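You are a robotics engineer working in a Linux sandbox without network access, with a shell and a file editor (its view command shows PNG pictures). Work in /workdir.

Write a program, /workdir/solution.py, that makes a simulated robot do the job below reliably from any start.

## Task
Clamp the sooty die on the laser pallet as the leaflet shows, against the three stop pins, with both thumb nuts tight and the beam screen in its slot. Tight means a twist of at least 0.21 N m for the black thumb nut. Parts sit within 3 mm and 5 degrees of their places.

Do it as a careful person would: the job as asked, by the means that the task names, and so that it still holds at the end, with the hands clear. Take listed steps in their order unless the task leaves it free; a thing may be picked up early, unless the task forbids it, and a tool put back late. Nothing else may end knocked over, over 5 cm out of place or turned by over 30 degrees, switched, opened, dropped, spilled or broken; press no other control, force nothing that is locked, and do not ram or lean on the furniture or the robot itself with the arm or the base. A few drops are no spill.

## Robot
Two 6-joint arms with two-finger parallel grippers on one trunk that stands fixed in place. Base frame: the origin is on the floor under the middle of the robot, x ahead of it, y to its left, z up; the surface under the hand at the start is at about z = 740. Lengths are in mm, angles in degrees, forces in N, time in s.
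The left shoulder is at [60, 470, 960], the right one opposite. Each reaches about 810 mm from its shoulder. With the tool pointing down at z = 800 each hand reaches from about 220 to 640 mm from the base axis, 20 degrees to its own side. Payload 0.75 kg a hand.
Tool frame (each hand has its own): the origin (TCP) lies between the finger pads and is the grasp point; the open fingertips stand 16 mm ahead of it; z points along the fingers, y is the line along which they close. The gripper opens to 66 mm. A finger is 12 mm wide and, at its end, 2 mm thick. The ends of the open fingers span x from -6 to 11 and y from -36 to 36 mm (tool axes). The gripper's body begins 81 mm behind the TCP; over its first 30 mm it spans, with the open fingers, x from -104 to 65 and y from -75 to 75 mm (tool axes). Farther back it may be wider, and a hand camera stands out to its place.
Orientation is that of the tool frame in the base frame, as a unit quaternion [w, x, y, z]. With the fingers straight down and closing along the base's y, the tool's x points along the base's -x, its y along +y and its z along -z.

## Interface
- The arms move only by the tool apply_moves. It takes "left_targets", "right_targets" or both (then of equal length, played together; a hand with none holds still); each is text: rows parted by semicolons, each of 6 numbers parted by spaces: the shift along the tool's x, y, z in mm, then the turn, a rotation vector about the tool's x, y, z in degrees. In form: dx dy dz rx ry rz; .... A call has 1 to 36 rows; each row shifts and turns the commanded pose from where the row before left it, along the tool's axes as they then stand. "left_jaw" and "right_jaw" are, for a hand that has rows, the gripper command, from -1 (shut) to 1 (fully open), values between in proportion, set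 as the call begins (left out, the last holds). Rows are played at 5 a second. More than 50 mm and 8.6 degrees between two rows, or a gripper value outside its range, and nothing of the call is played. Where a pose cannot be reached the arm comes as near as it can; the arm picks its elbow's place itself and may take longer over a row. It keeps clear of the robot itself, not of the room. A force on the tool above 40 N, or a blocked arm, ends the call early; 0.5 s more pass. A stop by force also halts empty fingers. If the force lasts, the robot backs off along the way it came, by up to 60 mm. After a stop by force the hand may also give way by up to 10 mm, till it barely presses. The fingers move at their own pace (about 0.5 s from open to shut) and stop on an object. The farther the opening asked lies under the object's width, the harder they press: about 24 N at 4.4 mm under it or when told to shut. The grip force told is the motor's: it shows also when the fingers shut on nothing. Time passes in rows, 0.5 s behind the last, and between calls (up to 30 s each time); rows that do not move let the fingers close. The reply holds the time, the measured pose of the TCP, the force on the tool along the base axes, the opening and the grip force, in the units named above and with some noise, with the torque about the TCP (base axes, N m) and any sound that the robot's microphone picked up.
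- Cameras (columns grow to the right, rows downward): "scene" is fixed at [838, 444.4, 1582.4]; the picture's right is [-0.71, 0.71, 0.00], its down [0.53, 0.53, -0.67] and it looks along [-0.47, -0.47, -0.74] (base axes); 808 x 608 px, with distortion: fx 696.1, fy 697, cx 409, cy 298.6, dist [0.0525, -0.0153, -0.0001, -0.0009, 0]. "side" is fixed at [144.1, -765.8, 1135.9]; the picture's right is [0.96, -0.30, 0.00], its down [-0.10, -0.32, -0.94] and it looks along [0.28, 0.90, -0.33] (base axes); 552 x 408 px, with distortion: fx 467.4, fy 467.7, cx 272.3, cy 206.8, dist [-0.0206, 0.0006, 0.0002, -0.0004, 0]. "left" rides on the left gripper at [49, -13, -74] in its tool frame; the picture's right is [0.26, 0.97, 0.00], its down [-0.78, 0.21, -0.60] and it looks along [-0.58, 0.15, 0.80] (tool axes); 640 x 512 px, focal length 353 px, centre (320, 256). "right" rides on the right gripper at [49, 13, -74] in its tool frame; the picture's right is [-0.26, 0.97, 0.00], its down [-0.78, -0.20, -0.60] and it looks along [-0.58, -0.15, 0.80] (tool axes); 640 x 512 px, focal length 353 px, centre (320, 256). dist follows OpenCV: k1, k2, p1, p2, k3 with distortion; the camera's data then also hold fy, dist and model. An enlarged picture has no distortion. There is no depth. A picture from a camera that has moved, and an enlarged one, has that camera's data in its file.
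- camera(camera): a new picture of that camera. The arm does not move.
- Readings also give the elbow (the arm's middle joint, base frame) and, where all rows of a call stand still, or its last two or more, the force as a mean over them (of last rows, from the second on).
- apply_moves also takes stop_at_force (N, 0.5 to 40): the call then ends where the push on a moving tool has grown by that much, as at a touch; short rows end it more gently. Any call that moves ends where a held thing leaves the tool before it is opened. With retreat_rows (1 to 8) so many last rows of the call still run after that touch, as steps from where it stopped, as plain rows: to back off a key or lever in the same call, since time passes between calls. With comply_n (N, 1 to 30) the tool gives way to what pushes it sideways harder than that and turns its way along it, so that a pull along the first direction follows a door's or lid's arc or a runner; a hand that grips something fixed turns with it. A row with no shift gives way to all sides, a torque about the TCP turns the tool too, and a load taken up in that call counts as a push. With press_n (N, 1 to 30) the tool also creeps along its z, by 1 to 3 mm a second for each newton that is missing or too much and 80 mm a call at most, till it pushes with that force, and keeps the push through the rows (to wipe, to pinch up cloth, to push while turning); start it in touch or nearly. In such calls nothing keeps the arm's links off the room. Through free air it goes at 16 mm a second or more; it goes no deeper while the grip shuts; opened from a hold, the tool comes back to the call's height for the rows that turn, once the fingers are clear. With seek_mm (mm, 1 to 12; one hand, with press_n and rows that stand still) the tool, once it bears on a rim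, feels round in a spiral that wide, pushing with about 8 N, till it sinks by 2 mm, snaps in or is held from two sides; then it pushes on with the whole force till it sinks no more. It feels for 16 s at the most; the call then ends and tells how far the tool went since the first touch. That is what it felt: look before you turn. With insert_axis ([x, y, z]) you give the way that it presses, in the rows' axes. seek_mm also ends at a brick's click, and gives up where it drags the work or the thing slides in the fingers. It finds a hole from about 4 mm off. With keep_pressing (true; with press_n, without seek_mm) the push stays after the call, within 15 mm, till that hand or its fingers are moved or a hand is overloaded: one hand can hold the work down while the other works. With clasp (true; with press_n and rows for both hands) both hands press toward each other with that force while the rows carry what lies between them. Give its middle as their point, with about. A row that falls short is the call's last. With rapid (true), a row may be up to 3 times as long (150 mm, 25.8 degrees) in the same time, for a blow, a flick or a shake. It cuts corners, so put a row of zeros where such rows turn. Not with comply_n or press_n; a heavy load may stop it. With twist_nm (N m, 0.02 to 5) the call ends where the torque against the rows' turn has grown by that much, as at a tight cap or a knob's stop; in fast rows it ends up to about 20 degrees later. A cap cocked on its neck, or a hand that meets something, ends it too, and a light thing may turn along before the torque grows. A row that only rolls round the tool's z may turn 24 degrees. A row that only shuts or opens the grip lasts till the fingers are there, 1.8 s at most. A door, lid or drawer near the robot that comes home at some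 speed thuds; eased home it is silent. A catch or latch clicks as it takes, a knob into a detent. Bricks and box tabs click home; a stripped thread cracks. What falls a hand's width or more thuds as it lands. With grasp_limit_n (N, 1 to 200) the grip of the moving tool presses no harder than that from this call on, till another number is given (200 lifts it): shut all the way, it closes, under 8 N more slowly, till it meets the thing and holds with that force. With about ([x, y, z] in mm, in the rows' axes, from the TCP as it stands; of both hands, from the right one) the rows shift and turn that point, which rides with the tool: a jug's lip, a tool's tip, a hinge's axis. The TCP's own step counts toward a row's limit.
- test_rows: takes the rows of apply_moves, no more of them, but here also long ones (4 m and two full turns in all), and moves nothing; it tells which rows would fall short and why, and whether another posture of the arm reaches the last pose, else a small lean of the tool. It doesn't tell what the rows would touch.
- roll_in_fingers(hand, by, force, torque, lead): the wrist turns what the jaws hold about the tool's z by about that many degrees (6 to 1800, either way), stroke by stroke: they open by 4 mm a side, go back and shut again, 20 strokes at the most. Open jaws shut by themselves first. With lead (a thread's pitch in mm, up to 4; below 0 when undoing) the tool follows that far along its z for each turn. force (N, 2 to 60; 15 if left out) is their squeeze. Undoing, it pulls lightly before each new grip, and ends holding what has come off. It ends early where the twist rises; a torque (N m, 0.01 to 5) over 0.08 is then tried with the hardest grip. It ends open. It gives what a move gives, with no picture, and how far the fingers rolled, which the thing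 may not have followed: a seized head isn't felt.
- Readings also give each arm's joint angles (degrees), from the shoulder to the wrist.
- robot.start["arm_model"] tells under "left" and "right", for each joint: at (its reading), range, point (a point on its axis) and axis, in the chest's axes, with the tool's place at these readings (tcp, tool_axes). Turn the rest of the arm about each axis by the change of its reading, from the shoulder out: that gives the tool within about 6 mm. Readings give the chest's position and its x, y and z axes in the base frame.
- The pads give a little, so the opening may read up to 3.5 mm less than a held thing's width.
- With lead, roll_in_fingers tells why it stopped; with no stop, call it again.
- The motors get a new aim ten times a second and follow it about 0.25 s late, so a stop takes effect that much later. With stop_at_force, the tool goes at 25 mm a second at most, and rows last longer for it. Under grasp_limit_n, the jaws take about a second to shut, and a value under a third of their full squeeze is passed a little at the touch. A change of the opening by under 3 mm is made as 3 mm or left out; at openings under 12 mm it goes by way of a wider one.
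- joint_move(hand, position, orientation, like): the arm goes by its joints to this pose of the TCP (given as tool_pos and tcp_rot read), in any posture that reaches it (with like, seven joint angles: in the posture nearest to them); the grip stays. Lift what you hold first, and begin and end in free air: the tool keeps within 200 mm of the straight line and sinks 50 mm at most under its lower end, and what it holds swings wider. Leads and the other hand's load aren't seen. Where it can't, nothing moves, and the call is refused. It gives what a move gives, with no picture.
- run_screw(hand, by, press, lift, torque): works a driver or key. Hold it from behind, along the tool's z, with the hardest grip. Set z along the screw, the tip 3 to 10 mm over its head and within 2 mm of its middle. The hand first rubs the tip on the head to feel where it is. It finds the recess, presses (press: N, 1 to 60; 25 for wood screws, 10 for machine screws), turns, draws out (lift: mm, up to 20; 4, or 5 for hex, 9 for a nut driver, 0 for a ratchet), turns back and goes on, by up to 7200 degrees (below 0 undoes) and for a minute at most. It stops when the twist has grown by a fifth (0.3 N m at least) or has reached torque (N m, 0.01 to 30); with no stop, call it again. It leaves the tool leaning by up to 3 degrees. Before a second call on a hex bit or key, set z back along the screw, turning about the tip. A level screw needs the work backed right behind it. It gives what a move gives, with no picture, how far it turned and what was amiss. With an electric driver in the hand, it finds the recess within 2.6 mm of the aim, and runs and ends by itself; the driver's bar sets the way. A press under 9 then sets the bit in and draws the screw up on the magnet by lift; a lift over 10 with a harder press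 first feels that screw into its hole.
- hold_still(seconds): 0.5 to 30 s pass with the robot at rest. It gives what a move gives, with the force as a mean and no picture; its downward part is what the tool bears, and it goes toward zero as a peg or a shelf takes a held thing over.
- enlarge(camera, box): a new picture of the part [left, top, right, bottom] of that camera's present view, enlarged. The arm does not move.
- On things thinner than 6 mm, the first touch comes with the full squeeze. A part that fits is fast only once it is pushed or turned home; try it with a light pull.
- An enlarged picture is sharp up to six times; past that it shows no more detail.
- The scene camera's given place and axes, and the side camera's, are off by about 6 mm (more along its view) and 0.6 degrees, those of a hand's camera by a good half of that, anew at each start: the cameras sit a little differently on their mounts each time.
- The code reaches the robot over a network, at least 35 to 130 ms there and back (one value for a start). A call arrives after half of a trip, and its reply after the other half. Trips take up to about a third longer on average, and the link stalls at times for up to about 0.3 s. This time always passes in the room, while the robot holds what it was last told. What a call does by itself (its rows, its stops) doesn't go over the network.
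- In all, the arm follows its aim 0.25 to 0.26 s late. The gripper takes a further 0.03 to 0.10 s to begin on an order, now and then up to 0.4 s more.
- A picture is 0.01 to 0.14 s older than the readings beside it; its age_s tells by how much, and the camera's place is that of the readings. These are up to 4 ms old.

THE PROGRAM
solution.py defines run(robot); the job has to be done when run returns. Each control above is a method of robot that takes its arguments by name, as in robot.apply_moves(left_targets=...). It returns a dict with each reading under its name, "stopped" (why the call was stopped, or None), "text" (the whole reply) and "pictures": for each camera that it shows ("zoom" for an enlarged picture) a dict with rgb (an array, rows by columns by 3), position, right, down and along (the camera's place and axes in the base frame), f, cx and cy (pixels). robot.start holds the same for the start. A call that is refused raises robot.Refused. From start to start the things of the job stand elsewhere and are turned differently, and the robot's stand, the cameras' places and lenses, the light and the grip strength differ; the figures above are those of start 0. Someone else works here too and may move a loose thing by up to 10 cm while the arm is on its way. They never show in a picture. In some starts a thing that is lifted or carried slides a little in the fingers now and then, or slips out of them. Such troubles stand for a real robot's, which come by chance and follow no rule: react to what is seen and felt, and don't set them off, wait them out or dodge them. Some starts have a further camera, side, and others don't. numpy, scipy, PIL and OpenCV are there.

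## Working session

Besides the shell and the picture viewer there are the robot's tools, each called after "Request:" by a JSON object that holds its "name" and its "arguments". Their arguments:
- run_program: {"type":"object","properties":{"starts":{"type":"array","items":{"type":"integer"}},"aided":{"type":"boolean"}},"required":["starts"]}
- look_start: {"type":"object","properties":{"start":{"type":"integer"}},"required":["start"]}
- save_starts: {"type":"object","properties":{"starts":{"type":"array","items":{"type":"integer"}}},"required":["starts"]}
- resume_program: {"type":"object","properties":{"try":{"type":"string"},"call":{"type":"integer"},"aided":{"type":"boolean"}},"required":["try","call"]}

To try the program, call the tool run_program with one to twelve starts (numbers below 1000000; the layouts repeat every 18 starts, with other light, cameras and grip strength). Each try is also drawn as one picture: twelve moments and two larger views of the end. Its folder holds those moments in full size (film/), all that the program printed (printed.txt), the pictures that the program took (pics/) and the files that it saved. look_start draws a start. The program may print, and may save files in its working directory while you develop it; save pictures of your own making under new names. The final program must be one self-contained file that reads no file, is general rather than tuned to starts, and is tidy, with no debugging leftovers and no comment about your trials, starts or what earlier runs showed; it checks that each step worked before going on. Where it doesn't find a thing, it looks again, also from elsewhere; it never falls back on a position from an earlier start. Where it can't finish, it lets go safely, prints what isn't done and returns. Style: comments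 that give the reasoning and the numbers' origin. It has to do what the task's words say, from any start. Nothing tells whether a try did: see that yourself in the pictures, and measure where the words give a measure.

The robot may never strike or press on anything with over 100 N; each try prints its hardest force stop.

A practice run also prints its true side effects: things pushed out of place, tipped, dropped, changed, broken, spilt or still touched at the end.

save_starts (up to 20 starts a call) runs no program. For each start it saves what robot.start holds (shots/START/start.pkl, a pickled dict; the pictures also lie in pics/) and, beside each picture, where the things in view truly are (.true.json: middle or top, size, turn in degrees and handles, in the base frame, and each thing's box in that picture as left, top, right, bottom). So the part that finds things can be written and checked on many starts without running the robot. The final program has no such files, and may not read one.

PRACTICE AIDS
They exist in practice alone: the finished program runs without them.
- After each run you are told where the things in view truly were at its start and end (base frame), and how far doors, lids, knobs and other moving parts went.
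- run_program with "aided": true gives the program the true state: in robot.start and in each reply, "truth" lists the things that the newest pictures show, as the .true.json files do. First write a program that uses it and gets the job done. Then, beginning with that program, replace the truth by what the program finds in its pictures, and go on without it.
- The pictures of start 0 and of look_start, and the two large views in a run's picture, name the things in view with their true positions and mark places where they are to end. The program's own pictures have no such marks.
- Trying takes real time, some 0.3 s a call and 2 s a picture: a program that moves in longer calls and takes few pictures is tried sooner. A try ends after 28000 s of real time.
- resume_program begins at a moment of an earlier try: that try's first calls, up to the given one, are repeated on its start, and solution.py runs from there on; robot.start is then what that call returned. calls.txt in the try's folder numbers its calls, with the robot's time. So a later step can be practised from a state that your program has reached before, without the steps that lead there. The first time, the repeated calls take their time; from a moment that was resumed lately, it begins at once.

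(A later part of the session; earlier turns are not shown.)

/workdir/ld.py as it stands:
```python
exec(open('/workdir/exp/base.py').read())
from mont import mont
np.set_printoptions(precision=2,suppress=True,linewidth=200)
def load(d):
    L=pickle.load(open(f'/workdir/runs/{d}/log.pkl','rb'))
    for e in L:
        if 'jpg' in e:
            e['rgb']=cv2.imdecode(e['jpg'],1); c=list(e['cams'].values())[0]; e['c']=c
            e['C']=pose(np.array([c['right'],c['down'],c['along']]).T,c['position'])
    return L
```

```bash
cd /workdir && cat src/60_plan.py; sed -n 110,330p runs/024_start123/notes.txt | cut -c1-200 | head -10
```

```text
# ---------------------------------------------------------------------------
# Planning: which hand takes which part how, and whether it has to be set down
# on the way, to be turned over or to reach the other hand.
# ---------------------------------------------------------------------------

PAD = 4.0           # the pads' middle, along the tool's x
PLAY = 8.0          # the least that the fingers open beyond a part's width
STEEPEST = 62       # degrees of lean; beyond that the gripper's body is lower than its fingertips
DETOUR = 5.0        # the cost of setting a part down and taking it again
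MOST_WHIM = 3       # how much chance may add to a grasp's cost while the job goes on


class Grasp:
    """The tool's pose in a part's frame, the width between the pads, and what speaks against it."""

    def __init__(self, tool, width, cost=0.0):
        self.tool, self.width, self.cost = tool, width, cost


def grasps(kind, width, places, depths, tilts, across=AS_FITTED, cost=0.0, pad=PAD):
    """Grasps that close along the y of across, with each place so deep along the tool's z."""
    found = []
    for place, depth, tilt in itertools.product(places, depths, tilts):
        tool = pose(across @ pointing_down(0, tilt), place) @ shift(-pad, 0, -depth)
        if GRIPPER.distance(apply(inv(tool), kind.skin)).min() > 8:
            # A deep hold near the part's middle is the surest.
            found.append(Grasp(tool, width, cost + (depth - depths[0]) / 6 + abs(place[0]) / kind.half[0]))
    return found


SLIGHT, ALL_ROUND = (-10, 0, 10, 20, 30, 40), range(-140, 141, 10)
OVER_THE_EDGE = (-130, -90, -50, -45, -40, 40, 45, 50, 90, 130)
GRASPS = {
    PIN: grasps(PIN, 16, [(0, 0, 8)], (10, 15), ALL_ROUND),
    POST: grasps(POST, 18, [(0, 0, 6)], (10, 14), ALL_ROUND),
    # A nut on its head has its rim at the ground: only the pads' lowest corners get at that.
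    NUT: (grasps(NUT, NUT_WIDTH, [(0, 0, 2)], (12, 15), ALL_ROUND)
          + grasps(NUT, NUT_WIDTH, [(0, 0, 1)], [15], (-140, -135, -130), cost=1, pad=6.5)),
    BAR: (grasps(BAR, 12, grid((-16, -8, 0, 8, 16), [0], [5]), (11, 14), SLIGHT)
          + grasps(BAR, 12, [(0, 0, 0)], [14], OVER_THE_EDGE, cost=1)
          + grasps(BAR, 44, [(0, 0, 0)], [18], OVER_THE_EDGE + (0,), rot_z(90), 1)
          + grasps(BAR, 21, [(0, 0, 0)], [14], SLIGHT, ON_SIDE, 1)),
    DIE: (grasps(DIE, 48, [(0, 0, 0)], (11, 13), SLIGHT)
          + grasps(DIE, 48, [(0, 0, 0)], [12], OVER_THE_EDGE, cost=2)
          + grasps(DIE, 18, [(0, 0, 0)], [12], OVER_THE_EDGE + (0,), ON_SIDE, 2)),
    STRAP: [grasp for way in (AS_FITTED, rot_z(180)) for grasp in
            grasps(STRAP, 24, grid((-10, 0, 10, 20), [0]), (12, 15), SLIGHT, way)
            + grasps(STRAP, 24, [(0, 0, 0)], [15], OVER_THE_EDGE, way, 2)
            + grasps(STRAP, 12, [(0, 0, 0)], [12], OVER_THE_EDGE + (0,), way @ ON_SIDE, 2)],
    SCREEN: grasps(SCREEN, 6, grid(range(-45, 46, 15), [0], [22]), [8], range(-10, 61, 10)),
}


def pinches(kind, T):
    """Last resorts for a box that lies askew at T: they close level across it, on whichever edges stand out."""
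    across = T[:3, :3].T @ rot_z(heading(T[:3, 0]))
    width = np.ptp(kind.corners @ across[:, 1])
    places = grid(np.linspace(-0.75, 0.75, 5) * kind.half[0], [0])
    return grasps(kind, width, places, (13, 16), SLIGHT, across, 3) if width + PLAY < FULL_OPENING else []


def room_costs(heights, tools, width):
    """What it costs that fingers and gripper come close to something at each of these tool poses."""
    fingers = np.vstack([finger_points(width + PLAY), finger_points(width)[FINGER_TIPS]])
    gaps = heights.gaps(apply(tools.astype(np.float32), fingers.astype(np.float32)), (0, 1, 3, 5))
    body = heights.gaps(apply(tools.astype(np.float32), GRIPPER_SKIN.astype(np.float32)), (5, 9, 20))
    # A settled tool is within a millimetre or so of its place, a moving one within three.
    costs = np.clip(3 - gaps[0], 0, 3) / 2 + (gaps[1:] < 0.5).T @ (8, 2, 0.5) + (body[1:] < 8).T @ (8, 2)
    return np.where((gaps[0] < 0.5) | (body[0] < 4), np.inf, costs)


def reach_costs(hand, heights, kind, T, choices):
    """For each grasp: its least cost on a part at T, and which of the poses alike to T gives that."""
    alike = T @ kind.turns
    tools = alike[None] @ np.array([grasp.tool for grasp in choices])[:, None]
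    lean = np.arccos(np.clip(-tools[..., 2, 2], -1, 1)) / DEG
    # Fingers that close along a slope would push the part into the ground.
    sloping = np.abs(tools[..., 2, 1]) > np.abs(tools[..., 2, 1]).min(1, keepdims=True) + 0.1
    costs = np.where((lean > STEEPEST) | sloping, np.inf, (lean / 30) ** 2)
    for rise, weight in ((0, 1.0), (60, 0.5)):
        open_ = np.isfinite(costs)
        if open_.any():
            costs[open_] += weight * strain(hand.joints_for(shift(z=rise) @ tools[open_]))
    widths = np.array([grasp.width for grasp in choices])[:, None]
    for width in np.unique(widths):
        open_ = np.isfinite(costs) & (widths == width)
        if open_.any():
            costs[open_] += room_costs(heights, tools[open_], width)
    return costs.min(1), alike[costs.argmin(1)]


def overloads(hand, kind, poses, choices):
    """By how many N m the part at each of these poses is too much for the shoulder to raise."""
    q = hand.joints_for(poses @ np.array([grasp.tool for grasp in choices]))
    return np.maximum(hand.moment(q, WEIGHTS.get(kind, 0)) - hand.LIFTS, 0)


def strands(hand, kind, start, end):
    """Whether a shoulder that can't raise the part at the tool pose start would hang too low on the way to end."""
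    wished = np.linspace(hand.joints_for(shift(z=60) @ start), hand.joints_for(shift(z=60) @ end), 16)
    borne = hand.borne(wished, hand.joints_for(start), WEIGHTS.get(kind, 0))
    sag = max((hand.forward(a) - hand.forward(b))[2, 3] for a, b in zip(wished, borne))
    return sag > 15 or borne[-1][1] > max(wished[-1], hand.joints_for(end), key=lambda q: q[1])[1] + 2


def blindness(hand, choices):
    """A camera that looks along a part's axis sees neither how it leans nor its foot."""
    eyes = np.array([apply(grasp.tool, hand.mount[:3, 3]) for grasp in choices])
    return 6.0 * (norm(eyes[:, :2]) < np.tan(18 * DEG) * np.abs(eyes[:, 2]))


def resting_places(heights, kind, rests):
    """Ways to set such a part down on free spots in one of these rests, the spots 70 mm apart or more."""
    places = np.vstack([grid((-100, -112, -124), range(-180, 301, 10), [BOARD_TOP]),
                        grid((-40, -15, 10), range(-290, 291, 10), [BOARD_TOP])])
    if kind is DIE:
        # Where the nuts leave it no room on the board, it fits on the table's strip in front of that.
        places = np.vstack([places, grid([TABLE_FRONT + 24], range(-150, 151, 10), [TABLE_TOP])])
    found = []
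    for R in (R for rest in rests if rest is not LEANING for R in kind.headings(rest, 30)):
        T = kind.levelled(pose(R, (0, 0, kind.foot(R))))
        skin, level = apply(T, kind.skin), places[:, 2]
        near, wide = (heights.level(places[:, None] + skin, margin).max(1) > level + 1 for margin in (9, 20))
        base = places[:, None] + skin * 0.6
        overhung = (heights.level(base).min(1) < level - 1) | (base[..., 0].min(1) < TABLE_FRONT + 8)
        spots = []
        # The roomy spots first, and of those the ones that both hands reach.
        for k in np.argsort(100 * wide + norm(places - (-150, 0, 0))):
            if not (near[k] or overhung[k]) and all(norm(places[k] - spot) > 70 for spot in spots):
                spots.append(places[k])
        found += [shift(*spot) @ T for spot in spots]
    return found


def tippiness(kind, T):
    """Its height at T against its least width. Let go askew it is sure to tip, which is the last resort."""
    return kind.foot(T[:3, :3]) / kind.half[np.abs(T[2, :3]) < 0.5].min() if is_level(T[:3, :3]) else 50


def meeting_place(site):
    """Where one hand passes the screen to the other: upright between the shoulders, over all else."""
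    return site.base() @ pose(rot_z(90), (390, 0, 900))


class Move:
    """A hand takes a part at start and brings it to end, which is a pose alike to the seat's."""

    def __init__(self, cost, hand, part, grasp, start, end, seat):
        self.cost, self.hand, self.part, self.grasp = cost, hand, part, grasp
        self.start, self.end, self.seat = start, end, seat


def plan(site, part, seat, detours, whim):
    """The first move on the part's cheapest way to the seat, or with no seat to any free spot.

    whim shakes the costs, so that a try that went wrong is not simply repeated.
    """
    kind, holder = part.kind, part.holder
    choices, rests = GRASPS[kind], kind.rests
    if part.askew and not seat and kind is not SCREEN:
        # Set down as it is on open ground, it falls into one of its rests.
        choices, rests = choices + pinches(kind, part.place), rests + (part.place[:3, :3],)
    choices = choices + ([Grasp(inv(holder.hold), holder.width)] if holder else [])
    own = np.array([grasp.cost for grasp in choices])
    meeting = meeting_place(site)
    offered = holder and kind is SCREEN and norm(part.place[:3, 3] - meeting[:3, 3]) < 30
    maps = [site.heights(hand, part, alone=not offered or hand is holder) for hand in site.hands]
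    stops = [seat.pose if seat else part.place]
    if detours and kind is SCREEN and whim <= MOST_WHIM:
        # The screen stands badly by itself: it changes hands in the air, or goes back in its rails.
        stops.append(meeting if seat else SCREEN_RAILS)
    elif detours:
        stops += [T for T in resting_places(maps[0], kind, rests) if seat or norm(T[:3, 3] - stops[0][:3, 3]) > 70]
    takes, leaves = [], []
    for hand, heights in zip(site.hands, maps):
        cost, poses = reach_costs(hand, heights, kind, kind.levelled(part.place), choices)
        cost += 4 * overloads(hand, kind, poses, choices)
        if holder:
            cost[:-1] += 0 if offered and hand is not holder else np.inf
            cost[-1] = 0 if hand is holder else np.inf
        takes.append((cost + own + whim * site.chance.random(len(own)), poses))
        leaves.append([reach_costs(hand, heights, kind, T, choices) for T in stops])
        leaves[-1][0][0][:] += blindness(hand, choices) + 2 * hand.mishaps if seat else np.inf
        if stops[-1] is meeting:
            # There each hand keeps to its own side of the screen's middle.
            cost, poses = leaves[-1][-1]
            points = apply(inv(meeting) @ poses @ np.array([grasp.tool for grasp in choices]), hand.cloud(False))
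            cost[((hand.sign * points[..., 0]).max(1) > -20) | bool(offered)] = np.inf

    # Indexed by hand, stop and grasp. Each round allows one more stop on the way.
    # A load that the shoulder can't raise it can still lower, only less nimbly.
    heavy = np.array([[overloads(hand, kind, poses, choices) for _, poses in at]
                      for hand, at in zip(site.hands, leaves)])
    costs = np.array([[cost for cost, _ in at] for at in leaves]) + heavy + heavy ** 2
    tolls = np.array([0] + [DETOUR + (kind is not SCREEN) * tippiness(kind, T) for T in stops[1:]])
    onward = np.where(tolls > 0, np.inf, 0) if seat else tolls
    for _ in range(3 if seat else 0):
        finish = (costs + onward[:, None]).min(1, keepdims=True)
        onward[1:] = ((costs + 3 * heavy + own + finish).min((0, 2)) + tolls)[1:]
    total = np.array([cost for cost, _ in takes])[:, None] + costs + onward[:, None]
    for k in np.argsort(total, axis=None)[:np.isfinite(total).sum()]:
        h, s, g = np.unravel_index(k, total.shape)
        hand, grasp, start, end = site.hands[h], choices[g], takes[h][1][g], leaves[h][s][1][g]
        if not strands(hand, kind, start @ grasp.tool, end @ grasp.tool):
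            rails = 16 * (stops[s] is SCREEN_RAILS)
            goal = seat if s == 0 else None if stops[s] is meeting else Seat(kind, stops[s], rails)
            return Move(total[h, s, g], hand, part, grasp, start, end, goal)
    return None


def in_the_way(part, seat):
    """Whether a loose part lies in this seat or over it."""
    column = Heights([(seat.kind.shape, seat.pose)])
    return not part.holder and column.level(apply(part.pose, part.kind.skin), 3).max() > TABLE_TOP


def next_move(site, seat, whim):
    """The next move towards filling this seat, with whichever part comes cheapest, or None."""
    loose = [part for part in site.parts if not part.seat]
    first = ([part for part in loose if part.holder]
             or [part for part in loose if norm(part.pose[:2, 3]) < 180 and in_the_way(part, seat)])
    if first and first[0].kind is not seat.kind:
        return plan(site, first[0], None, True, whim)
    if first and first[0].holder and (whim > 1 or first[0].holder.dangling) and seat.kind is not SCREEN:
        # This hold is poor, or has failed more than once: set the part down and take it anew.
        move = plan(site, first[0], None, True, whim)
        if move:
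            return move
    parts = first[:1] or [part for part in loose if part.kind is seat.kind]
    for detours in (False, True):
        moves = [plan(site, part, seat, detours, whim) for part in parts]
        best = min(filter(None, moves), key=lambda move: move.cost, default=None)
        if best and (detours or best.cost < DETOUR + 1.5):
            return best
    # No grasp has room: move a part that lies askew, or else the nearest neighbour.
    spots = np.array([seat.pose[:3, 3]] + [part.place[:3, 3] for part in parts])
    apart = {part: norm(spots - part.place[:3, 3]).min() for part in loose if part not in parts}
    near = sorted((part for part in apart if apart[part] < 110), key=apart.get)
    askew = [part for part in parts if part.askew]
    held = [part for part in parts if part.holder]
    return next(filter(None, (plan(site, part, None, True, whim) for part in held or askew + near)), None)
  301   86 snap 21 cand
  305   87 candidate heel post 0.41 0.31 77 [34.26 51.33  9.  ] [ 0.01 -1.   -0.01]
  305   87 snap 22 cand
  308   89 candidate heel post 0.39 0.36 136 [ -55.77 -201.48  -11.09] [-0.98 -0.22 -0.  ]
  308   89 snap 23 cand
  311   90 candidate heel post 0.37 0.27 78 [40.83 58.71  8.92] [ 0. -1. -0.]
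  313   90 candidate thumb nut 1 0.12 59 [ -4.45 -74.07  69.24] [-0.02  0.05  1.  ]
  316   92 candidate thumb nut 0.52 0.37 103 [  87.87 -221.33  -17.4 ] [-0.79 -0.62  0.  ]
  316   92 snap 24 cand
  320   94 candidate thumb nut 0.47 0.38 79 [  71.09 -206.16   -5.31] [-0.78 -0.63 -0.02]
```

```bash
cd /workdir && grep -nE "rest bar|TROUBLE|GIVE" runs/024_start123/notes.txt | grep -v snap | cut -c1-190 | sed -n 1,120p; cat src/35_site.py
```

```text
16:  113   16 LOOK left [0. 0. 0.] ['stop pin', 'rest bar', 'heel post', 'thumb nut', 'strap clamp', 'beam screen', 'die']
24:  121   19 candidate rest bar 1 0.88 160 [ 1.98 23.31  1.66] [-0.   -0.03  1.  ]
26:  123   19 candidate rest bar 1 0.56 106 [ -2.52 -22.77   5.96] [-0.03  0.15  0.99]
160:  379  110 MOVE left rest bar 2.77 the rest bar at (0, 24) on the pallet [ 1.98 23.31  1.66] [ 43.83  49.38  66.59 -19.56  53.31  53.62] [ 43.91  48.58  67.37 -19.54  53.32  53.55]
162:  390  111 fit rest bar 0.96 142 [ 2.58  1.78 -2.36 -0.44  0.11 -0.06] [ 4.56 25.1  -0.7 ]
163:  390  112 fit rest bar 0.97 140 [ 2.73  1.95 -3.82 -0.39  1.08  0.14] [ 4.71 25.27 -2.15]
164:  390  112 measure rest bar 0.96 142 [ 2.58  1.78 -2.36 -0.44  0.11 -0.06] [ 4.56 25.1  -0.7 ]
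167:  397  113 fit rest bar 0.92 134 [0.98 0.35 1.07 0.34 0.42 0.16] [ 5.54 25.45  0.38]
168:  398  114 fit rest bar 0.93 139 [ 0.36  0.22  1.28 -0.18  1.08  0.31] [ 4.91 25.32  0.58]
169:  398  114 measure rest bar 0.92 134 [0.98 0.35 1.07 0.34 0.42 0.16] [ 5.54 25.45  0.38]
177:  416  114 fit rest bar 0.72 135 [-0.59  0.24 -0.86 -1.26  1.29  0.17] [-0.95 25.08 38.83]
178:  416  115 fit rest bar 0.72 133 [-1.09  0.23 -0.73 -1.27  3.72  0.57] [-1.45 25.06 38.96]
179:  417  115 fit rest bar 0.72 132 [-1.13  0.21 -0.68 -1.33  3.7   0.55] [-1.49 25.05 39.01]
180:  417  115 measure rest bar 0.72 135 [-0.59  0.24 -0.86 -1.26  1.29  0.17] [-0.95 25.08 38.83]
193:  446  116 fit rest bar 0.79 170 [-6.73 -0.04  2.67  1.01  8.89 -0.08] [-6.73 23.96  8.17]
194:  446  117 fit rest bar 0.78 168 [-6.75 -0.05  2.65  1.09  8.99 -0.25] [-6.75 23.95  8.15]
195:  446  117 measure rest bar 0.79 170 [-6.73 -0.04  2.67  1.01  8.89 -0.08] [-6.73 23.96  8.17]
197:  446  117 PLACED rest bar None [-6.73 -0.04  2.67  1.01  8.89 -0.08]
198:  447  117 MOVE left rest bar 1.46 the rest bar at (0, 24) on the pallet [-6.73 23.96  8.17] [ 42.29  52.52  57.42 -10.96  65.36  45.66] [ 43.84  48.98  67.17 -19.57  53.11  53.52]
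200:  455  118 fit rest bar 0.88 183 [ 0.17 -0.16 -0.13 -1.03  0.13  0.82] [-6.58 23.81  8.01]
201:  455  118 fit rest bar 0.86 178 [-0.52 -0.29  0.52 -1.39  0.59  0.81] [-7.16 23.67  8.75]
202:  455  118 measure rest bar 0.88 183 [ 0.17 -0.16 -0.13 -1.03  0.13  0.82] [-6.58 23.81  8.01]
205:  460  118 fit rest bar 0.90 185 [-0.24 -0.14  0.45  0.07  0.23 -0.05] [-6.74 23.67  8.49]
206:  461  119 fit rest bar 0.85 176 [-0.35 -0.15  0.35 -0.09 -0.43 -0.09] [-6.86 23.65  8.41]
207:  461  119 measure rest bar 0.90 185 [-0.24 -0.14  0.45  0.07  0.23 -0.05] [-6.74 23.67  8.49]
213:  471  120 fit rest bar 0.87 106 [ 0.41  0.08  0.27  0.92 -0.54 -0.24] [ 0.28 24.76 42.24]
214:  472  120 fit rest bar 0.86 104 [ 0.48  0.1   0.22  0.93 -0.58 -0.24] [ 0.35 24.78 42.19]
215:  472  120 fit rest bar 0.82 107 [-0.09  0.    0.77  1.35  0.31  0.03] [-0.22 24.68 42.74]
216:  472  120 measure rest bar 0.87 106 [ 0.41  0.08  0.27  0.92 -0.54 -0.24] [ 0.28 24.76 42.24]
230:  509  122 fit rest bar 0.83 158 [-0.09 -0.06 -0.25  1.1   0.46 -0.73] [-0.09 23.94  5.25]
231:  509  122 fit rest bar 0.86 163 [-0.08 -0.11 -0.29  1.13  0.96 -1.19] [-0.08 23.89  5.21]
232:  509  122 measure rest bar 0.83 158 [-0.09 -0.06 -0.25  1.1   0.46 -0.73] [-0.09 23.94  5.25]
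234:  509  123 PLACED rest bar the rest bar at (0, 24) on the pallet [-0.09 -0.06 -0.25  1.1   0.46 -0.73]
236:  510  123 MOVE left rest bar 1.95 the rest bar at (0, -24) on the pallet [ -2.52 -22.77   5.96] [ 45.24  51.48  62.38 -14.99  48.61  54.87] [ 46.85  58.    48.65 -18.39  62.98  53.31]
238:  521  124 fit rest bar 0.32 63 [-4.86 -4.92 -0.67 -0.01  0.02 -0.73] [ -7.3  -27.81   5.91]
239:  521  124 fit rest bar 0.35 62 [-2.09 -3.7  -2.36  6.07  4.71 -0.6 ] [ -4.51 -26.81   4.12]
240:  521  124 measure rest bar 0.35 62 [-2.09 -3.7  -2.36  6.07  4.71 -0.6 ] [ -4.51 -26.81   4.12]
242:  522  125 TROUBLE the rest bar is not where it was
244:  535  125 LOOK left [ -2.52 -22.77   0.  ] ['rest bar']
246:  538  126 candidate rest bar 1 0.54 108 [ -4.04 -19.69  18.93] [-0.01  0.27  0.96]
248:  543  129 candidate rest bar 0.64 0.54 152 [ -3.87 -17.    13.91] [ 0.   -0.99  0.17]
250:  548  132 candidate rest bar 0.47 0.48 109 [ -6.02 -16.33  15.21] [-0.29 -0.13  0.95]
253:  554  132 LOOK left [ 82.48 -22.77   0.  ] ['rest bar']
256:  559  133 LOOK left [39.98 50.85  0.  ] ['rest bar']
258:  563  136 candidate rest bar 0.62 0.64 134 [ -2.76 -14.12  12.42] [-0.31 -0.14  0.94]
260:  564  136 MOVE left rest bar 3.29 the rest bar at (0, -24) on the pallet [ -2.76 -14.12  12.42] [ 53.92  57.95  55.27 -46.05  63.84  88.2 ] [ 46.85  58.06  48.54 -18.4   63.07  53.39]
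262:  574  138 fit rest bar 0.20 46 [ 2.34 -6.97  0.49  2.07  0.29 -6.95] [-6.88 -8.01 12.45]
263:  574  138 fit rest bar 0.19 34 [ 0.56 -4.18  0.26  0.88 -0.32  7.87] [ -4.45 -10.25  12.69]
264:  574  138 measure rest bar 0.19 34 [ 0.56 -4.18  0.26  0.88 -0.32  7.87] [ -4.45 -10.25  12.69]
266:  574  138 TROUBLE the rest bar is not where it was
268:  588  139 LOOK left [ -2.76 -14.12   0.  ] ['rest bar']
270:  591  140 candidate rest bar 1 0.49 103 [ -4.43 -21.46  11.56] [-0.02  0.23  0.97]
272:  596  143 candidate rest bar 0.65 0.94 227 [  1.62 -22.48   1.57] [ 0.02 -0.86 -0.51]
282:  629  158 LOOK left (-90, 190) ['rest bar', 'heel post', 'thumb nut']
287:  642  163 LOOK left (-50, 330) ['rest bar', 'heel post']
294:  659  169 LOOK left (60, 330) ['rest bar']
297:  663  170 LOOK left (60, 200) ['rest bar']
300:  667  171 LOOK left (-140, 330) ['rest bar']
317:  702  179 LOOK left (-90, 190) ['rest bar']
320:  706  179 LOOK left (-50, 330) ['rest bar']
323:  711  180 LOOK left (60, 330) ['rest bar']
326:  715  181 LOOK left (60, 200) ['rest bar']
329:  720  182 LOOK left (-140, 330) ['rest bar']
332:  725  182 LOOK left (-160, 420) ['rest bar']
335:  729  183 LOOK left (-40, 420) ['rest bar']
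338:  733  184 LOOK left (80, 420) ['rest bar']
341:  738  184 LOOK left (-160, 305) ['rest bar']
344:  742  185 LOOK left (-40, 305) ['rest bar']
347:  747  186 LOOK left (80, 305) ['rest bar']
350:  751  186 LOOK left (-160, 190) ['rest bar']
352:  754  187 candidate rest bar 1 0.37 68 [  1.97 -22.02   3.03] [ 0.02 -0.    1.  ]
355:  758  188 LOOK left (-40, 190) ['rest bar']
358:  763  188 LOOK left (80, 190) ['rest bar']
361:  767  189 LOOK left (-160, 75) ['rest bar']
363:  769  190 candidate rest bar 1 0.64 110 [  0.53 -22.97  -1.81] [ 0.02 -0.22  0.98]
373:  804  205 LOOK left (-90, 190) ['rest bar', 'heel post', 'thumb nut']
378:  817  210 LOOK left (-50, 330) ['rest bar', 'heel post']
383:  830  216 LOOK left (60, 330) ['rest bar', 'heel post']
388:  840  220 LOOK left (60, 200) ['rest bar']
391:  845  221 LOOK left (-140, 330) ['rest bar']
409:  886  232 LOOK left (-90, 190) ['rest bar']
412:  891  233 LOOK left (-50, 330) ['rest bar']
415:  895  234 LOOK left (60, 330) ['rest bar']
418:  899  234 LOOK left (60, 200) ['rest bar']
421:  902  235 LOOK left (-140, 330) ['rest bar']
434:  925  238 LOOK left (-160, 420) ['rest bar']
437:  930  239 LOOK left (-40, 420) ['rest bar']
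440:  934  239 LOOK left (80, 420) ['rest bar']
443:  939  240 LOOK left (-160, 305) ['rest bar']
445:  941  241 candidate rest bar 1 0.34 60 [  2.21 -22.15   3.21] [-0.01 -0.04  1.  ]
448:  945  241 LOOK left (-40, 305) ['rest bar']
450:  947  242 candidate rest bar 1 0.32 58 [  2.09 -22.95   3.05] [-0.02 -0.04  1.  ]
453:  950  242 LOOK left (80, 305) ['rest bar']
456:  956  243 LOOK left (-160, 190) ['rest bar']
458:  958  244 candidate rest bar 1 0.37 68 [  1.99 -22.16   2.76] [ 0.02 -0.02  1.  ]
461:  961  244 LOOK left (-40, 190) ['rest bar']
463:  964  245 candidate rest bar 1 0.37 68 [  1.53 -22.99   2.41] [ 0.01 -0.04  1.  ]
466:  968  245 LOOK left (80, 190) ['rest bar']
469:  973  246 LOOK left (-160, 75) ['rest bar']
472:  977  247 LOOK left (-40, 75) ['rest bar']
474:  979  248 candidate rest bar 1 0.74 126 [  2.51 -21.7   -0.34] [-0.   -0.23  0.97]
482: 1003  260 LOOK left (-90, 190) ['rest bar', 'heel post', 'thumb nut']
487: 1016  265 LOOK left (-50, 330) ['rest bar', 'heel post']
494: 1033  272 LOOK left (60, 330) ['rest bar', 'heel post']
497: 1040  275 LOOK left (60, 200) ['rest bar', 'heel post']
502: 1050  278 LOOK left (-140, 330) ['rest bar']
520: 1085  286 LOOK left (-90, 190) ['rest bar']
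522: 1087  287 candidate rest bar 1 0.36 67 [  1.56 -22.31   3.11] [0.02 0.02 1.  ]
525: 1090  288 LOOK left (-50, 330) ['rest bar']
528: 1094  288 LOOK left (60, 330) ['rest bar']
531: 1098  289 LOOK left (60, 200) ['rest bar']
534: 1102  290 LOOK left (-140, 330) ['rest bar']
543: 1120  293 LOOK left (-160, 420) ['rest bar']
545: 1122  293 candidate rest bar 1 0.42 74 [  1.78 -22.83   3.67] [ 0.01 -0.05  1.  ]
548: 1126  294 LOOK left (-40, 420) ['rest bar']
550: 1127  294 candidate rest bar 1 0.45 62 [  3.79 -22.36  -0.95] [-0.    0.02  1.  ]
553: 1131  295 LOOK left (80, 420) ['rest bar']
556: 1135  296 LOOK left (-160, 305) ['rest bar']
558: 1137  296 candidate rest bar 1 0.37 65 [  1.68 -22.79   3.65] [ 0.01 -0.02  1.  ]
561: 1140  297 LOOK left (-40, 305) ['rest bar']
# ---------------------------------------------------------------------------
# What stands where, and how much room that leaves a hand.
# ---------------------------------------------------------------------------

def leaflet_shape():
    """The leaflet on its easel: 420 wide, leaning back by 30 degrees. Origin: amid its lower edge."""
    shape, front = Shape(3.0), unit((-0.87, 0, 0.5))
    sheet = [(1, -210, 2), (1, 210, 2), (152, 210, 264), (152, -210, 264)]
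    for k in range(4):
        shape.line(sheet[k - 1], sheet[k], front, front)
    shape.solids.append(Solid([(x, y, z) for x, z in ((0, 0), (153, 265), (195, 0)) for y in (-210, 210)]))
    return shape


LEAFLET = leaflet_shape()
# Till the leaflet is found, it is taken to stand anywhere from 25 mm behind the board on.
UNSEEN_LEAFLET = [(LEAFLET, shift(100, y, TABLE_TOP)) for y in (-200, 200)]
# A heap of clothes, some 85 mm high, lies on the table past the board's right end.
CLUTTER = Shape()
CLUTTER.solids.append(Solid([(x, y, z) for x in (30, 450) for y, z in (
    (-395, TABLE_TOP), (-395, 10), (-460, 80), (-650, 80), (-650, TABLE_TOP))]))
# The robot's own platform, in its base frame.
PLATFORM = Shape().block((-200, -620, 700), (182, 620, 840))
# The gripper behind the fingers, in the tool's frame: rail, body and wrist, and the two cameras.
GRIPPER = (Shape().block((-15, -76, -98), (28, 76, -72)).block((-35, -40, -240), (30, 40, -72))
           .block((25, -35, -125), (65, 35, -72)).block((-112, -27, -138), (-35, 27, -98)))
GRIPPER_SKIN = np.vstack([solid.skin(18) for solid in GRIPPER.solids])
FINGER_SKIN = np.vstack([solid.skin(spacing) for solid, spacing in zip(FINGERS[1].solids, (5, 8, 10))])
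FINGER_SKIN[FINGER_SKIN[:, 2] > 15.9, 2] = 17.5     # the tips touch 1.5 mm sooner than they show
FINGER_TIPS = np.tile(FINGER_SKIN[:, 2] > -15, 2)


def finger_points(opening):
    return np.vstack([(FINGER_SKIN + (0, opening / 2, 0)) * (1, side, 1) for side in (1, -1)])


class Heights:
    """The height of the highest thing over each square millimetre, also widened by each of MARGINS.

    A hand that is over this map is free of everything, and so is its way straight up.
    """

    MARGINS = (1, 3, 5, 9, 20)
    CORNER, CELLS = np.array([-450, -650]), np.array([900, 1350])

    def __init__(self, things):
        z = np.full(self.CELLS, TABLE_TOP, np.float32)
        for shape, T in things:
            for solid in shape.solids:
                self._add(z, solid, T)
        self.maps = {0: z}
        for last, margin in zip((0,) + self.MARGINS, self.MARGINS):
            form, size = cv2.MORPH_ELLIPSE if margin < 10 else cv2.MORPH_RECT, 2 * (margin - last) + 1
            self.maps[margin] = cv2.dilate(self.maps[last], cv2.getStructuringElement(form, (size, size)))

    def _cells(self, points):
        return np.clip(np.rint(points[..., :2] - self.CORNER).astype(int), 0, self.CELLS - 1)

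    def _add(self, z, solid, T):
        cells = self._cells(apply(T, solid.corners))
        (i0, j0), (i1, j1) = cells.min(0), cells.max(0) + 1
        x, y = np.ogrid[i0:i1, j0:j1]
        top, bottom = np.inf, -np.inf
        for n, d in zip(solid.n @ T[:3, :3].T, solid.d):
            room = d + n @ T[:3, 3] + 0.5 * norm(n[:2]) - n[0] * (x + self.CORNER[0]) - n[1] * (y + self.CORNER[1])
            if n[2] > -1e-6:
                top = np.minimum(top, room / max(n[2], 1e-6))
            else:
                bottom = np.maximum(bottom, room / n[2])
        z[i0:i1, j0:j1] = np.maximum(z[i0:i1, j0:j1], np.where(top >= bottom, top, TABLE_TOP))

    def level(self, points, margin=0):
        cells = self._cells(np.asarray(points, float))
        return self.maps[margin][cells[..., 0], cells[..., 1]]

    def gaps(self, points, margins):
        """For each margin, how high the lowest of each set of points is over all that lies that near it."""
        cells = self._cells(points)
        index = cells[..., 0] * self.CELLS[1] + cells[..., 1]
        return np.array([(points[..., 2] - self.maps[margin].take(index)).min(-1) for margin in margins])

    def gap(self, points, margin):
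        return self.gaps(points, [margin])[0]


def ground(points):
    """The level of pallet, ribs, board or table under each point."""
    x, y = points[..., 0], points[..., 1]
    on_pallet = (np.abs(x) < 62.5) & (np.abs(y) < 120)
    on_ribs = (np.abs(x - RIBS[0, 0]) < 11) & (np.abs(y[..., None] - RIBS[:, 1]).min(-1) < 20)
    on_board = (-159 < x) & (x < 74.5) & (np.abs(y) < 319.5)
    return np.select([on_pallet, on_ribs, on_board], [0, RIBS[0, 2], BOARD_TOP], TABLE_TOP)


def sinking(kind, T):
    """How deep a part at T would reach into board or table. Its rim may well be just off the board."""
    corners = apply(T, kind.corners)
    return max((np.minimum(ground((corners + T[:3, 3]) / 2), BOARD_TOP) - corners[:, 2]).max(), 0)


class Part:
    def __init__(self, kind):
        self.kind, self.pose = kind, None
        self.holder = None      # the hand that has it
        self.seat = None        # the seat that it was seen in

    @property
    def place(self):
        """Its pose now, in a hand or not."""
        return self.holder.tool @ self.holder.hold if self.holder else self.pose

    @property
    def askew(self):
        """Whether it is a box with no face level."""
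        return not (self.kind.round or is_level(self.place[:3, :3]))

    def seen_at(self, T):
        """Take in a measured pose. What is within a fit's error of resting level does rest level."""
        self.pose = self.kind.levelled(T)
        over = self.pose[2, 3] - self.kind.foot(self.pose[:3, :3]) - ground(self.pose[:3, 3])
        self.pose = shift(z=-over * (abs(over) < 2.5)) @ self.pose


class Site:
    def __init__(self):
        self.parts, self.hands = [], []
        self.clues = []         # where parts were last, that have gone missing
        self.leaflet = UNSEEN_LEAFLET
        self.chance = np.random.default_rng(0)

    def lacks(self, kind):
        return sum(seat.kind is kind for seat in SEATS) > sum(part.kind is kind for part in self.parts)

    def empty_seats(self):
        return [seat for seat in SEATS if not any(part.seat is seat for part in self.parts)]

    def taken(self, kind, T):
        """Whether a part at T would have its core in a known one: then it is that one, seen amiss."""
        core = apply(T, kind.skin * 0.4)
        return any(shape.distance(apply(inv(place), core)).min() < 2 for shape, place in self.loose())

    def record(self, part, T):
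        """Note where a part was seen, and whether that is in a seat."""
        part.seen_at(T)
        part.seat = None
        part.seat = next((seat for seat in self.empty_seats() if seat.kind is part.kind and seat.holds(T)), None)
        if part not in self.parts:
            self.parts.append(part)

    def lose(self, part):
        self.clues.append(part.place[:3, 3] * (1, 1, 0))
        self.parts.remove(part)

    def doubt_pallet(self, mm, degrees):
        for hand in self.hands:
            hand.doubt_pallet(mm, degrees)

    def base(self):
        """The robot's base frame in the world."""
        left, right = (apply(hand.stand(), hand.shoulder) for hand in self.hands)
        return pose(rot_z(heading(left - right) - 90), (left + right) / 2) @ shift(-60, 0, -960)

    def other(self, hand):
        return self.hands[hand is self.hands[0]]

    def loose(self, without=None):
        """The parts as (shape, pose)."""
        return [(part.kind.shape, part.place) for part in self.parts if part is not without]

    def covers(self, hand, without=None):
        """What may hide something from this hand's camera, apart from pallet and board."""
        return self.loose(without) + self.other(hand).body()

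    def heights(self, hand, without=None, alone=False):
        """All that this hand can run into; alone, once the other hand is out of the way."""
        return Heights((self.loose(without) if alone else self.covers(hand, without)) + self.leaflet
                       + [(FIXTURE, np.eye(4)), (CLUTTER, np.eye(4)), (PLATFORM, self.base())])
```

```bash
cd /workdir && cat t77.py; cat dv.py | head -60; cat harness.py; sed -n 268,300p runs/024_start123/notes.txt | cut -c1-170
```

```text
exec(open('dv.py').read())
import time
for run in ('020_start51','021_start54','021_start56'):
  cs=[int(f[-8:-4]) for f in sorted(glob.glob(f'runs/{run}/state*'))]
  for k,(y,roll) in ((4,(3,-60)),(4,(-3,60)),(3,(3,-60)),(3,(-3,60))):
    job=job_at(run,cs[5]); site=job.site
    for h in job.hands: h.q=h.goal=h.parking
    bar=[p for p in site.parts if p.seat is SEATS[k]][0]
    if k==3: site.parts=[p for p in site.parts if p.seat is not SEATS[4]]
    site.record(bar,SEATS[k].pose@pose(rot_x(roll),(0,y,-0.5))); t=time.time()
    m=next_move(site,SEATS[k],0)
    print(run,k,y,'%.1fs'%(time.time()-t),m and (m.hand.side,m.part.kind.name,round(m.cost,1),str(m.seat),round(m.grasp.width,1),(m.start@m.grasp.tool)[:3,3],(m.start@m.grasp.tool)[:3,2],(m.start@m.grasp.tool)[:3,1],m.end[:3,3],m.end[:3,2]))
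exec(open('/workdir/ld.py').read())
import glob,os
_rowf=row
for f in sorted(glob.glob('/workdir/src/*.py')): exec(open(f).read())
from scipy.spatial import cKDTree
exec(open('/workdir/dv2.py').read())


class _Fresh:
    def __init__(s, r):
        s.r, s.Refused = r, r.Refused
        a = r.camera(camera='left'); b = r.camera(camera='right')
        s.start = dict(r.hold_still(seconds=0.5)); s.start['pictures'] = dict(a['pictures'], **b['pictures'])
    def __getattr__(s, k): return getattr(s.r, k)


def run(robot):
    job = Job(Counting(_Fresh(robot)))
    job.get_ready()
    job.site.clues = [np.zeros(3)]
    try:
        for seat in SEATS[:6]:
            checkpoint(job)
            job.fill(seat)
    except Hopeless as reason:
        print('Giving up', reason)
    job.leave()
    job.report()
  588  139 LOOK left [ -2.76 -14.12   0.  ] ['rest bar']
  588  139 snap 57 wide
  591  140 candidate rest bar 1 0.49 103 [ -4.43 -21.46  11.56] [-0.02  0.23  0.97]
  591  140 snap 58 cand
  596  143 candidate rest bar 0.65 0.94 227 [  1.62 -22.48   1.57] [ 0.02 -0.86 -0.51]
  596  143 snap 59 cand
  616  153 calibrate left 0.86 948 [ 0.03 -0.47  0.32 -0.08 -0.07  0.07] [0.65 0.65 0.46 0.12 0.11 0.14]
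  617  153 LOOK left (-130, 50) ['thumb nut']
  617  153 snap 60 wide
  620  155 candidate thumb nut 0.80 0.76 441 [-131.17   17.07  -11.67] [0. 0. 1.]
  620  155 snap 61 cand
  624  157 candidate thumb nut 0.45 0.39 123 [-232.87   40.69  -17.4 ] [ 1.    0.01 -0.03]
  624  157 snap 62 cand
  629  157 calibrate left 0.84 990 [ 0.25 -0.02  0.68 -0.04 -0.08 -0.  ] [0.46 0.55 0.43 0.11 0.1  0.11]
  629  158 LOOK left (-90, 190) ['rest bar', 'heel post', 'thumb nut']
  629  158 snap 63 wide
  637  162 candidate thumb nut 0.76 0.79 459 [-114.07  139.08  -11.77] [-0.  0.  1.]
  637  162 snap 64 cand
  642  163 calibrate left 0.89 425 [ 0.28 -0.61  0.64 -0.09 -0.13 -0.07] [0.5  0.53 0.45 0.13 0.1  0.1 ]
  642  163 LOOK left (-50, 330) ['rest bar', 'heel post']
  642  163 snap 65 wide
  649  167 candidate heel post 0.61 0.93 406 [ 65.07 349.18  -5.47] [ 0. -0.  1.]
  649  167 snap 66 cand
  653  169 candidate heel post 0.48 0.91 364 [ 92.22 262.99  -5.48] [ 0.01 -0.    1.  ]
  653  169 snap 67 cand
  659  169 calibrate left 0.88 534 [ 0.08 -0.23 -0.2  -0.17 -0.06  0.06] [0.52 0.51 0.49 0.13 0.1  0.11]
  659  169 LOOK left (60, 330) ['rest bar']
  659  170 snap 68 wide
  663  170 calibrate left 0.92 704 [ 0.31 -0.21  0.06 -0.09 -0.11  0.02] [0.4  0.41 0.38 0.1  0.1  0.1 ]
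  663  170 LOOK left (60, 200) ['rest bar']
  663  170 snap 69 wide
  667  171 calibrate left 0.86 569 [-0.07  0.68  0.54  0.16 -0.03  0.08] [0.48 0.57 0.51 0.13 0.12 0.11]
  667  171 LOOK left (-140, 330) ['rest bar']
```

```bash
cd /workdir && cat src/25_kit.py
```

```text
# ---------------------------------------------------------------------------
# The kit. The world's origin is the middle of the pallet's top; x points away
# from the robot, y to its left. Sizes are measured in the hand cameras' pictures.
# ---------------------------------------------------------------------------

BOARD_TOP, TABLE_TOP, TABLE_FRONT, TABLE_LEFT = -20.0, -32.0, -225.0, 465.0
BOARD = Shape().block((-159, -319.5, BOARD_TOP - 1), (74.5, 319.5, BOARD_TOP))
BOARD_COLOUR = np.array([160, 153, 128])     # in the middling light in which the parts' colours are given
STUDS = [np.array([0.0, y, 63.4]) for y in (70, -70)]      # their tips
RIBS = np.array([(-114.0, -95, -12), (-114, -228, -12)])     # the straps are kept on these
SCREEN_RAILS = pose(rot_z(90), (48, -228, 15))      # the screen's pose in them
RINGS = [(38, 173), (38, 229), (38, 285), (-28, 191), (-28, 257)]


def pallet_shape():
    shape = Shape(1.5).box((-62.5, -120, BOARD_TOP), (62.5, 120, 0))
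    for hole in ((32.3, 24), (32.3, -24), (0, 50.3), (0, 100), (0, -100)):
        shape.circle(np.r_[hole, 0], 5.2)
    for y in (24, -24):
        shape.rectangle((-22.45, y - 6.55), (22.45, y + 6.55), 0)
    shape.rectangle((48.8, -60.4), (55.2, 60.4), 0)
    for stud in STUDS:
        shape.lathe([(4, 0), (4, stud[2] - 1), (3, stud[2])], stud * (1, 1, 0))
    return shape


def fixture_shape():
    """The pallet and the board under it."""
    shape = pallet_shape()
    shape.rectangle((-159, -319.5), (74.5, 319.5), BOARD_TOP - 0.5)
    shape.block((-159, -319.5, TABLE_TOP), (74.5, 319.5, BOARD_TOP - 0.5))
    for ring in RINGS:
        shape.lathe([(9.95, BOARD_TOP), (9.95, -10)], np.r_[ring, 0]).circle(np.r_[ring, -10], 5.75)
    for x in (38.4, 51.6):      # the rails that hold the beam screen
        shape.box((x, -268.4, BOARD_TOP), (x + 6, -188.4, -4.6))
    for x, y, z in RIBS:
        shape.block((x - 11, y - 20, BOARD_TOP), (x + 11, y + 20, z - 0.3))
    return shape


# A finger's sections as (z, least x, most x, least y, most y) in the tool's frame, with the gripper
# shut. It is a wedge with a round knuckle behind it; what it can touch is reckoned as a hull round both.
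FINGER_HULL = [(16, -1, 8.9, -0.1, 1.9), (-14, -11.4, 19.3, 2.8, 15), (-40, -21, 33, 5, 28), (-72, -21, 28, 7, 29)]
FINGER_ITSELF = [(16, -1, 8.9, -0.1, 1.9), (-40, -21, 21.5, 6, 27), (-52, -21, 31, 7.5, 27), (-72, -21, 28, 9.6, 29)]


def finger_shape(sections, side):
    shape = Shape()
    for pair in zip(sections, sections[1:]):
        shape.solids.append(Solid([(x, side * y, z) for z, x0, x1, y0, y1 in pair
                                   for x in (x0, x1) for y in (y0, y1)]))
    return shape


def fingertip_outline(opening):
    """The three edges of each fingertip that the hand's camera sees against the background."""
    shape, facing = Shape(0.7), unit((1, 0, -1))
    for side in (1, -1):
        for a, b in [((-1, -0.13, 16), (8.9, -0.13, 16)), ((-1, -0.13, 16), (-7.95, 1.8, -4)),
                     ((8.9, 1.9, 16), (12.9, 10.6, -4))]:
            shape.line(*[(x, side * (opening / 2 + y), z) for x, y, z in (a, b)], facing, facing)
    return shape


PALLET, FIXTURE = pallet_shape(), fixture_shape()
FINGERS, FINGERS_SEEN = ({side: finger_shape(sections, side) for side in (1, -1)}
                         for sections in (FINGER_HULL, FINGER_ITSELF))

LEVEL = 3.0     # degrees; a fit gives a small part's tilt to about one


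def is_level(R):
    return np.abs(R[2]).max() > np.cos(LEVEL * DEG)


class Kind:
    """A kind of part. Its frame lies in its middle, z up as it is fitted, x along its length.

    colour is its ranges of hue (degrees), saturation and value; rests are the ways it can stand
    or lie, the usual one first; turns are those that leave it the same, if it isn't round.
    """

    def __init__(self, name, shape, colour, rests, turns=None):
        self.name, self.shape, self.colour, self.rests = name, shape, colour, rests
        self.round = turns is None
        self.turns = np.array([pose(R) for R in turns or [rot_z(a) for a in range(0, 360, 10)]])
        self.corners = np.vstack([solid.corners for solid in shape.solids])
        self.half = self.corners.max(0)
        self.skin = np.vstack([solid.skin(15) for solid in shape.solids])

    def foot(self, R):
        """How far its middle is over its lowest point, turned by R."""
        return -(self.corners @ R[2]).min()

    def levelled(self, T):
        """T made level where it is so within a fit's error; a lying round part gets its y level."""
        R = T[:3, :3]
        if self.round and abs(R[2, 2]) < np.cos(LEVEL * DEG):
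            return T @ pose(rot_z(heading(R[2])))
        upmost = R[:, np.abs(R[2]).argmax()]
        return pose(shortest_turn(upmost * np.sign(upmost[2]), UP) @ R, T[:3, 3]) if is_level(R) else T

    def nearest_alike(self, T, to):
        """The pose that looks the same as T and is turned least from the pose to."""
        if self.round:
            return pose(shortest_turn(to[:3, 2], T[:3, 2]) @ to[:3, :3], T[:3, 3])
        return max(T @ self.turns, key=lambda A: np.trace(A[:3, :3].T @ to[:3, :3]))

    def difference(self, A, B):
        """How far apart two poses of it are, in mm and in degrees."""
        step = step_between(A, self.nearest_alike(B, A))
        return norm(step[:3]), norm(step[3:])

    def headings(self, rest, step):
        """The rest turned about the vertical in steps of about so many degrees, none twice."""
        quarter, half = (self.difference(pose(rest), pose(rot_z(yaw) @ rest))[1] < 1 for yaw in (90, 180))
        period = 0 if quarter else 180 if half else 360
        return [rot_z(a) @ rest for a in np.linspace(0, period, max(round(period / step), 1), endpoint=False)]


def turned_shape(height, *profiles):
    shape = Shape(0.5)
    for profile in profiles:
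        shape.lathe(profile, (0, 0, -height / 2))
    return shape


def box_shape(half, rounding, holes=()):
    shape = Shape(0.8).box(-np.array(half), half, rounding)
    for x, radius, face in holes:
        shape.circle(np.array([x, 0, face * half[2]]), radius, (0, face), (0, face))
    return shape


SHANK = [(3.6, 0), (5, 1.4), (5, 12)]
HALF_TURNS = [np.eye(3), rot_z(180), rot_x(180), rot_y(180)]
NUT_WIDTH = 29.5
STUD_HOLE = -2.3        # where along a strap; the hole for the post's peg is 30 farther

AS_FITTED, ON_SIDE, ON_END, UPSIDE_DOWN = np.eye(3), rot_x(90), rot_y(90), rot_x(180)
LEANING = rot_y(24)     # a bar with one end on the board and the other on the table

PIN = Kind("stop pin", turned_shape(38, SHANK, [(8, 12), (8, 36.5), (6.5, 38)]),
           ((-22, 22), (0.42, 1), (0.08, 1)), (AS_FITTED, ON_SIDE, UPSIDE_DOWN))
POST = Kind("heel post", turned_shape(53, SHANK, [(9, 12), (9, 45.6), (8.6, 46)], [(3, 46), (3, 51.4), (1.4, 53)]),
            ((-180, 180), (0, 0.6), (0, 1)), (AS_FITTED, ON_SIDE))      # a mirror: any pale colour
NUT = Kind("thumb nut", turned_shape(15, [(9, 0), (9, 4)], [(14.6, 4), (14.6, 14.4), (14, 15)])
           .circle(7.5 * UP, 4.3).circle(-7.5 * UP, 5.2, (0, -1), (0, -1)),
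           ((-180, 180), (0, 0.6), (0, 0.38)), (AS_FITTED, ON_SIDE, UPSIDE_DOWN))
NUT.shape.least_share = 0.45        # black as it is, its inner edges hardly show
BAR = Kind("rest bar", box_shape((22, 6, 10.5), 0.4),
           ((26, 62), (0.45, 1), (0.12, 1)), (AS_FITTED, ON_SIDE, LEANING, ON_END), HALF_TURNS)
DIE = Kind("die", box_shape((42, 24, 9), 0.6, [(16, 11.45, 1), (-16, 11.45, 1)]),
           ((-180, 180), (0, 0.25), (0, 0.5)), (AS_FITTED, UPSIDE_DOWN, ON_SIDE, ON_END), HALF_TURNS[:2])
STRAP = Kind("strap clamp", box_shape((39, 12, 6), 0.4, [(STUD_HOLE + dx, r, face) for face in (1, -1)
                                                        for dx, r in ((0, 5), (30, 4.1))]),
             ((-165, -115), (0.3, 1), (0.05, 1)), (AS_FITTED, ON_SIDE, ON_END), HALF_TURNS[::2])
SCREEN = Kind("beam screen", box_shape((60, 3, 35), 0.35),      # flat, it would be too wide for the fingers
              ((95, 165), (0.3, 1), (0.05, 1)), (AS_FITTED,), HALF_TURNS)

# In N, as the arm bears them; the small parts' weight is lost in the joints' friction.
WEIGHTS = {DIE: 5.0, STRAP: 1.5}


class Seat:
    """Where a part is put. On its way down it can first catch on something entry mm higher.

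    lead is the point of it that has to find its way in. It may come down off its place by aside,
    and turned about the lead by rock; well past the entry it then goes over till it is off by
    over, to lean on what is there. Let go, a rocked part drops level.
    The task allows 3 mm and 5 degrees; slack leaves room for what a picture can be off by.
    """

    def __init__(self, kind, T, entry=0, lead=None, aside=(0, 0), over=(0, 0), rock=(0, 0, 0), slack=(2.2, 3.8)):
        self.kind, self.pose, self.entry, self.slack = kind, T, entry, slack
        self.aside, self.over, self.rock = np.array(aside), np.array(over), np.array(rock)
        self.lead = apply(T, -kind.foot(T[:3, :3]) * T[2, :3] if lead is None else lead)

    def mirrored(self):
        """The same seat, entered with the part's other end first."""
        twin = copy.copy(self)
        twin.lead = apply(turned_about(rot_z(180), self.pose[:3, 3]), self.lead)
        twin.aside, twin.over, twin.rock = -self.aside, -self.over, -self.rock
        return twin

    def way_in(self):
        """The motions that take the part from its place to each step of its way there, and lower.

        The steps are so short that catching on a rim does no harm.
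        """
        steps = [(*self.aside, self.entry + z) for z in (3, 1, -1, -3, -5.5)]
        if self.aside.any():
            steps += [(*off, self.entry - 5.5) for off in ((self.aside + self.over) / 2, self.over)]
        steps += [(*self.over, z) for z in np.arange(self.entry - 8, -7.5, -2.5)]
        return [shift(*step) @ turned_about(rot_vec(self.rock), self.lead) for step in steps]

    def holds(self, T):
        return all(np.less(self.kind.difference(self.pose, T), self.slack))

    def __str__(self):
        return f"the {self.kind.name} at ({self.pose[0, 3]:.0f}, {self.pose[1, 3]:.0f}) on the pallet"


THREAD_START, NUT_HOME, THREAD_PITCH = 61.5, 53.6, 1.25     # heights of a nut's middle; an M8 thread

# The leaflet's steps, in its order. The nuts are tightened before the last one.
SEATS = [
    *(Seat(PIN, shift(x, y, 7), 12) for x, y in ((32.3, 24), (32.3, -24), (0, 50.3))),
    # Pockets and slot leave under half a millimetre: one end goes in first and feels for its wall.
    # The rock is such that the other end is just inside when the first is at the bottom.
    *(Seat(BAR, shift(0, y, 5.5), 5, (-22, 0, -10.5), (1.8, 0), (-1.8, 0), (0, -5, 0)) for y in (24, -24)),
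    # The die comes down clear of the pins' heads and then goes over against them. They have so much play
    # that they would give way to a push, and the laden arm slides on outward by most of a millimetre.
    Seat(DIE, pose(rot_z(90), (0.3, 0.3, 25)), 10, aside=(-2.2, -1.5), over=(-0.6, 0.3), slack=(1.9, 2.5)),
    *(Seat(POST, shift(0, y, 14.5), 12) for y in (100, -100)),
    *(Seat(STRAP, pose(rot_z(a)) @ shift(70 - STUD_HOLE, 0, 40), 29.5, (STUD_HOLE, 0, -6)) for a in (90, -90)),
    *(Seat(NUT, shift(0, y, THREAD_START), 9.5, slack=(2.2, 8)) for y in (70, -70)),
    Seat(SCREEN, pose(rot_z(90), (52, 0, 22)), 13, (-60, 0, -35), (0, 3), (0, -2.1), (3.7, 0, 0)),
]
```

```bash
cd /workdir && grep -n "least_share" src/*.py && grep -n "sinking" src/*.py && sed -n '/^class Fit/,/^def /p' src/20_view.py && grep -hE "candidate [a-z ]+ 1 " runs/0{0,1}*/notes.txt runs/02[0-3]*/notes.txt 2>/dev/null | awk '{ if ($6=="1" && $7>0.45 || $5=="1" && $6>0.45) print }' | cut -c1-130 | head -50
```

```text
src/10_geom.py:153:        self.least_share = 0.55
src/20_view.py:166:    def __init__(self, T, share=0.0, count=0, spread=None, least_share=1.0):
src/20_view.py:171:        self.good = share > least_share and count > 40 or share > 0.9 and count > 15
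src/20_view.py:212:        result = Fit(T, on_edge.mean(), int(on_edge.sum()), np.linalg.inv(information), shape.least_share)
src/25_kit.py:150:NUT.shape.least_share = 0.45        # black as it is, its inner edges hardly show
src/35_site.py:95:def sinking(kind, T):
src/50_find.py:100:            freer.pose = shift(*sight / sight[2] * sinking(kind, freer.pose)) @ freer.pose
src/70_work.py:30:        and not by sinking the part into board or table.
src/70_work.py:37:            if not best.good or fit.merit > 1.25 * best.merit and sinking(part.kind, fit.pose) < 3:
class Fit:
    """The result of a fit: the pose, the share of edge points that lie on edges, their number."""

    def __init__(self, T, share=0.0, count=0, spread=None, least_share=1.0):
        self.pose, self.share, self.count = T, share, count
        self.spread = np.eye(6) * 1e4 if spread is None else spread
        self.merit = count - 0.5 * (count / max(share, 1e-9) - count)      # hits less half the misses
        # Where little of a thing shows, that little has to fit well.
        self.good = share > least_share and count > 40 or share > 0.9 and count > 15


def fit_edges(views, shape, T, doubt, others=(), pivot=None, reaches=(8, 4, 2), anchor=None):
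  831   95 candidate rest bar 1 0.92 182 [ -0.24 -23.57   5.16] [ 0.04 -0.04  1.  ]
  315   49 candidate rest bar 1 0.78 117 [-3.47 26.12 -6.08] [-0.01  0.1   1.  ]
  779  127 candidate rest bar 1 0.73 94 [-1.47 25.91 -6.29] [0.12 0.08 0.99]
  321   52 candidate rest bar 1 0.67 105 [-0.69 27.66 -4.38] [0.   0.1  0.99]
```

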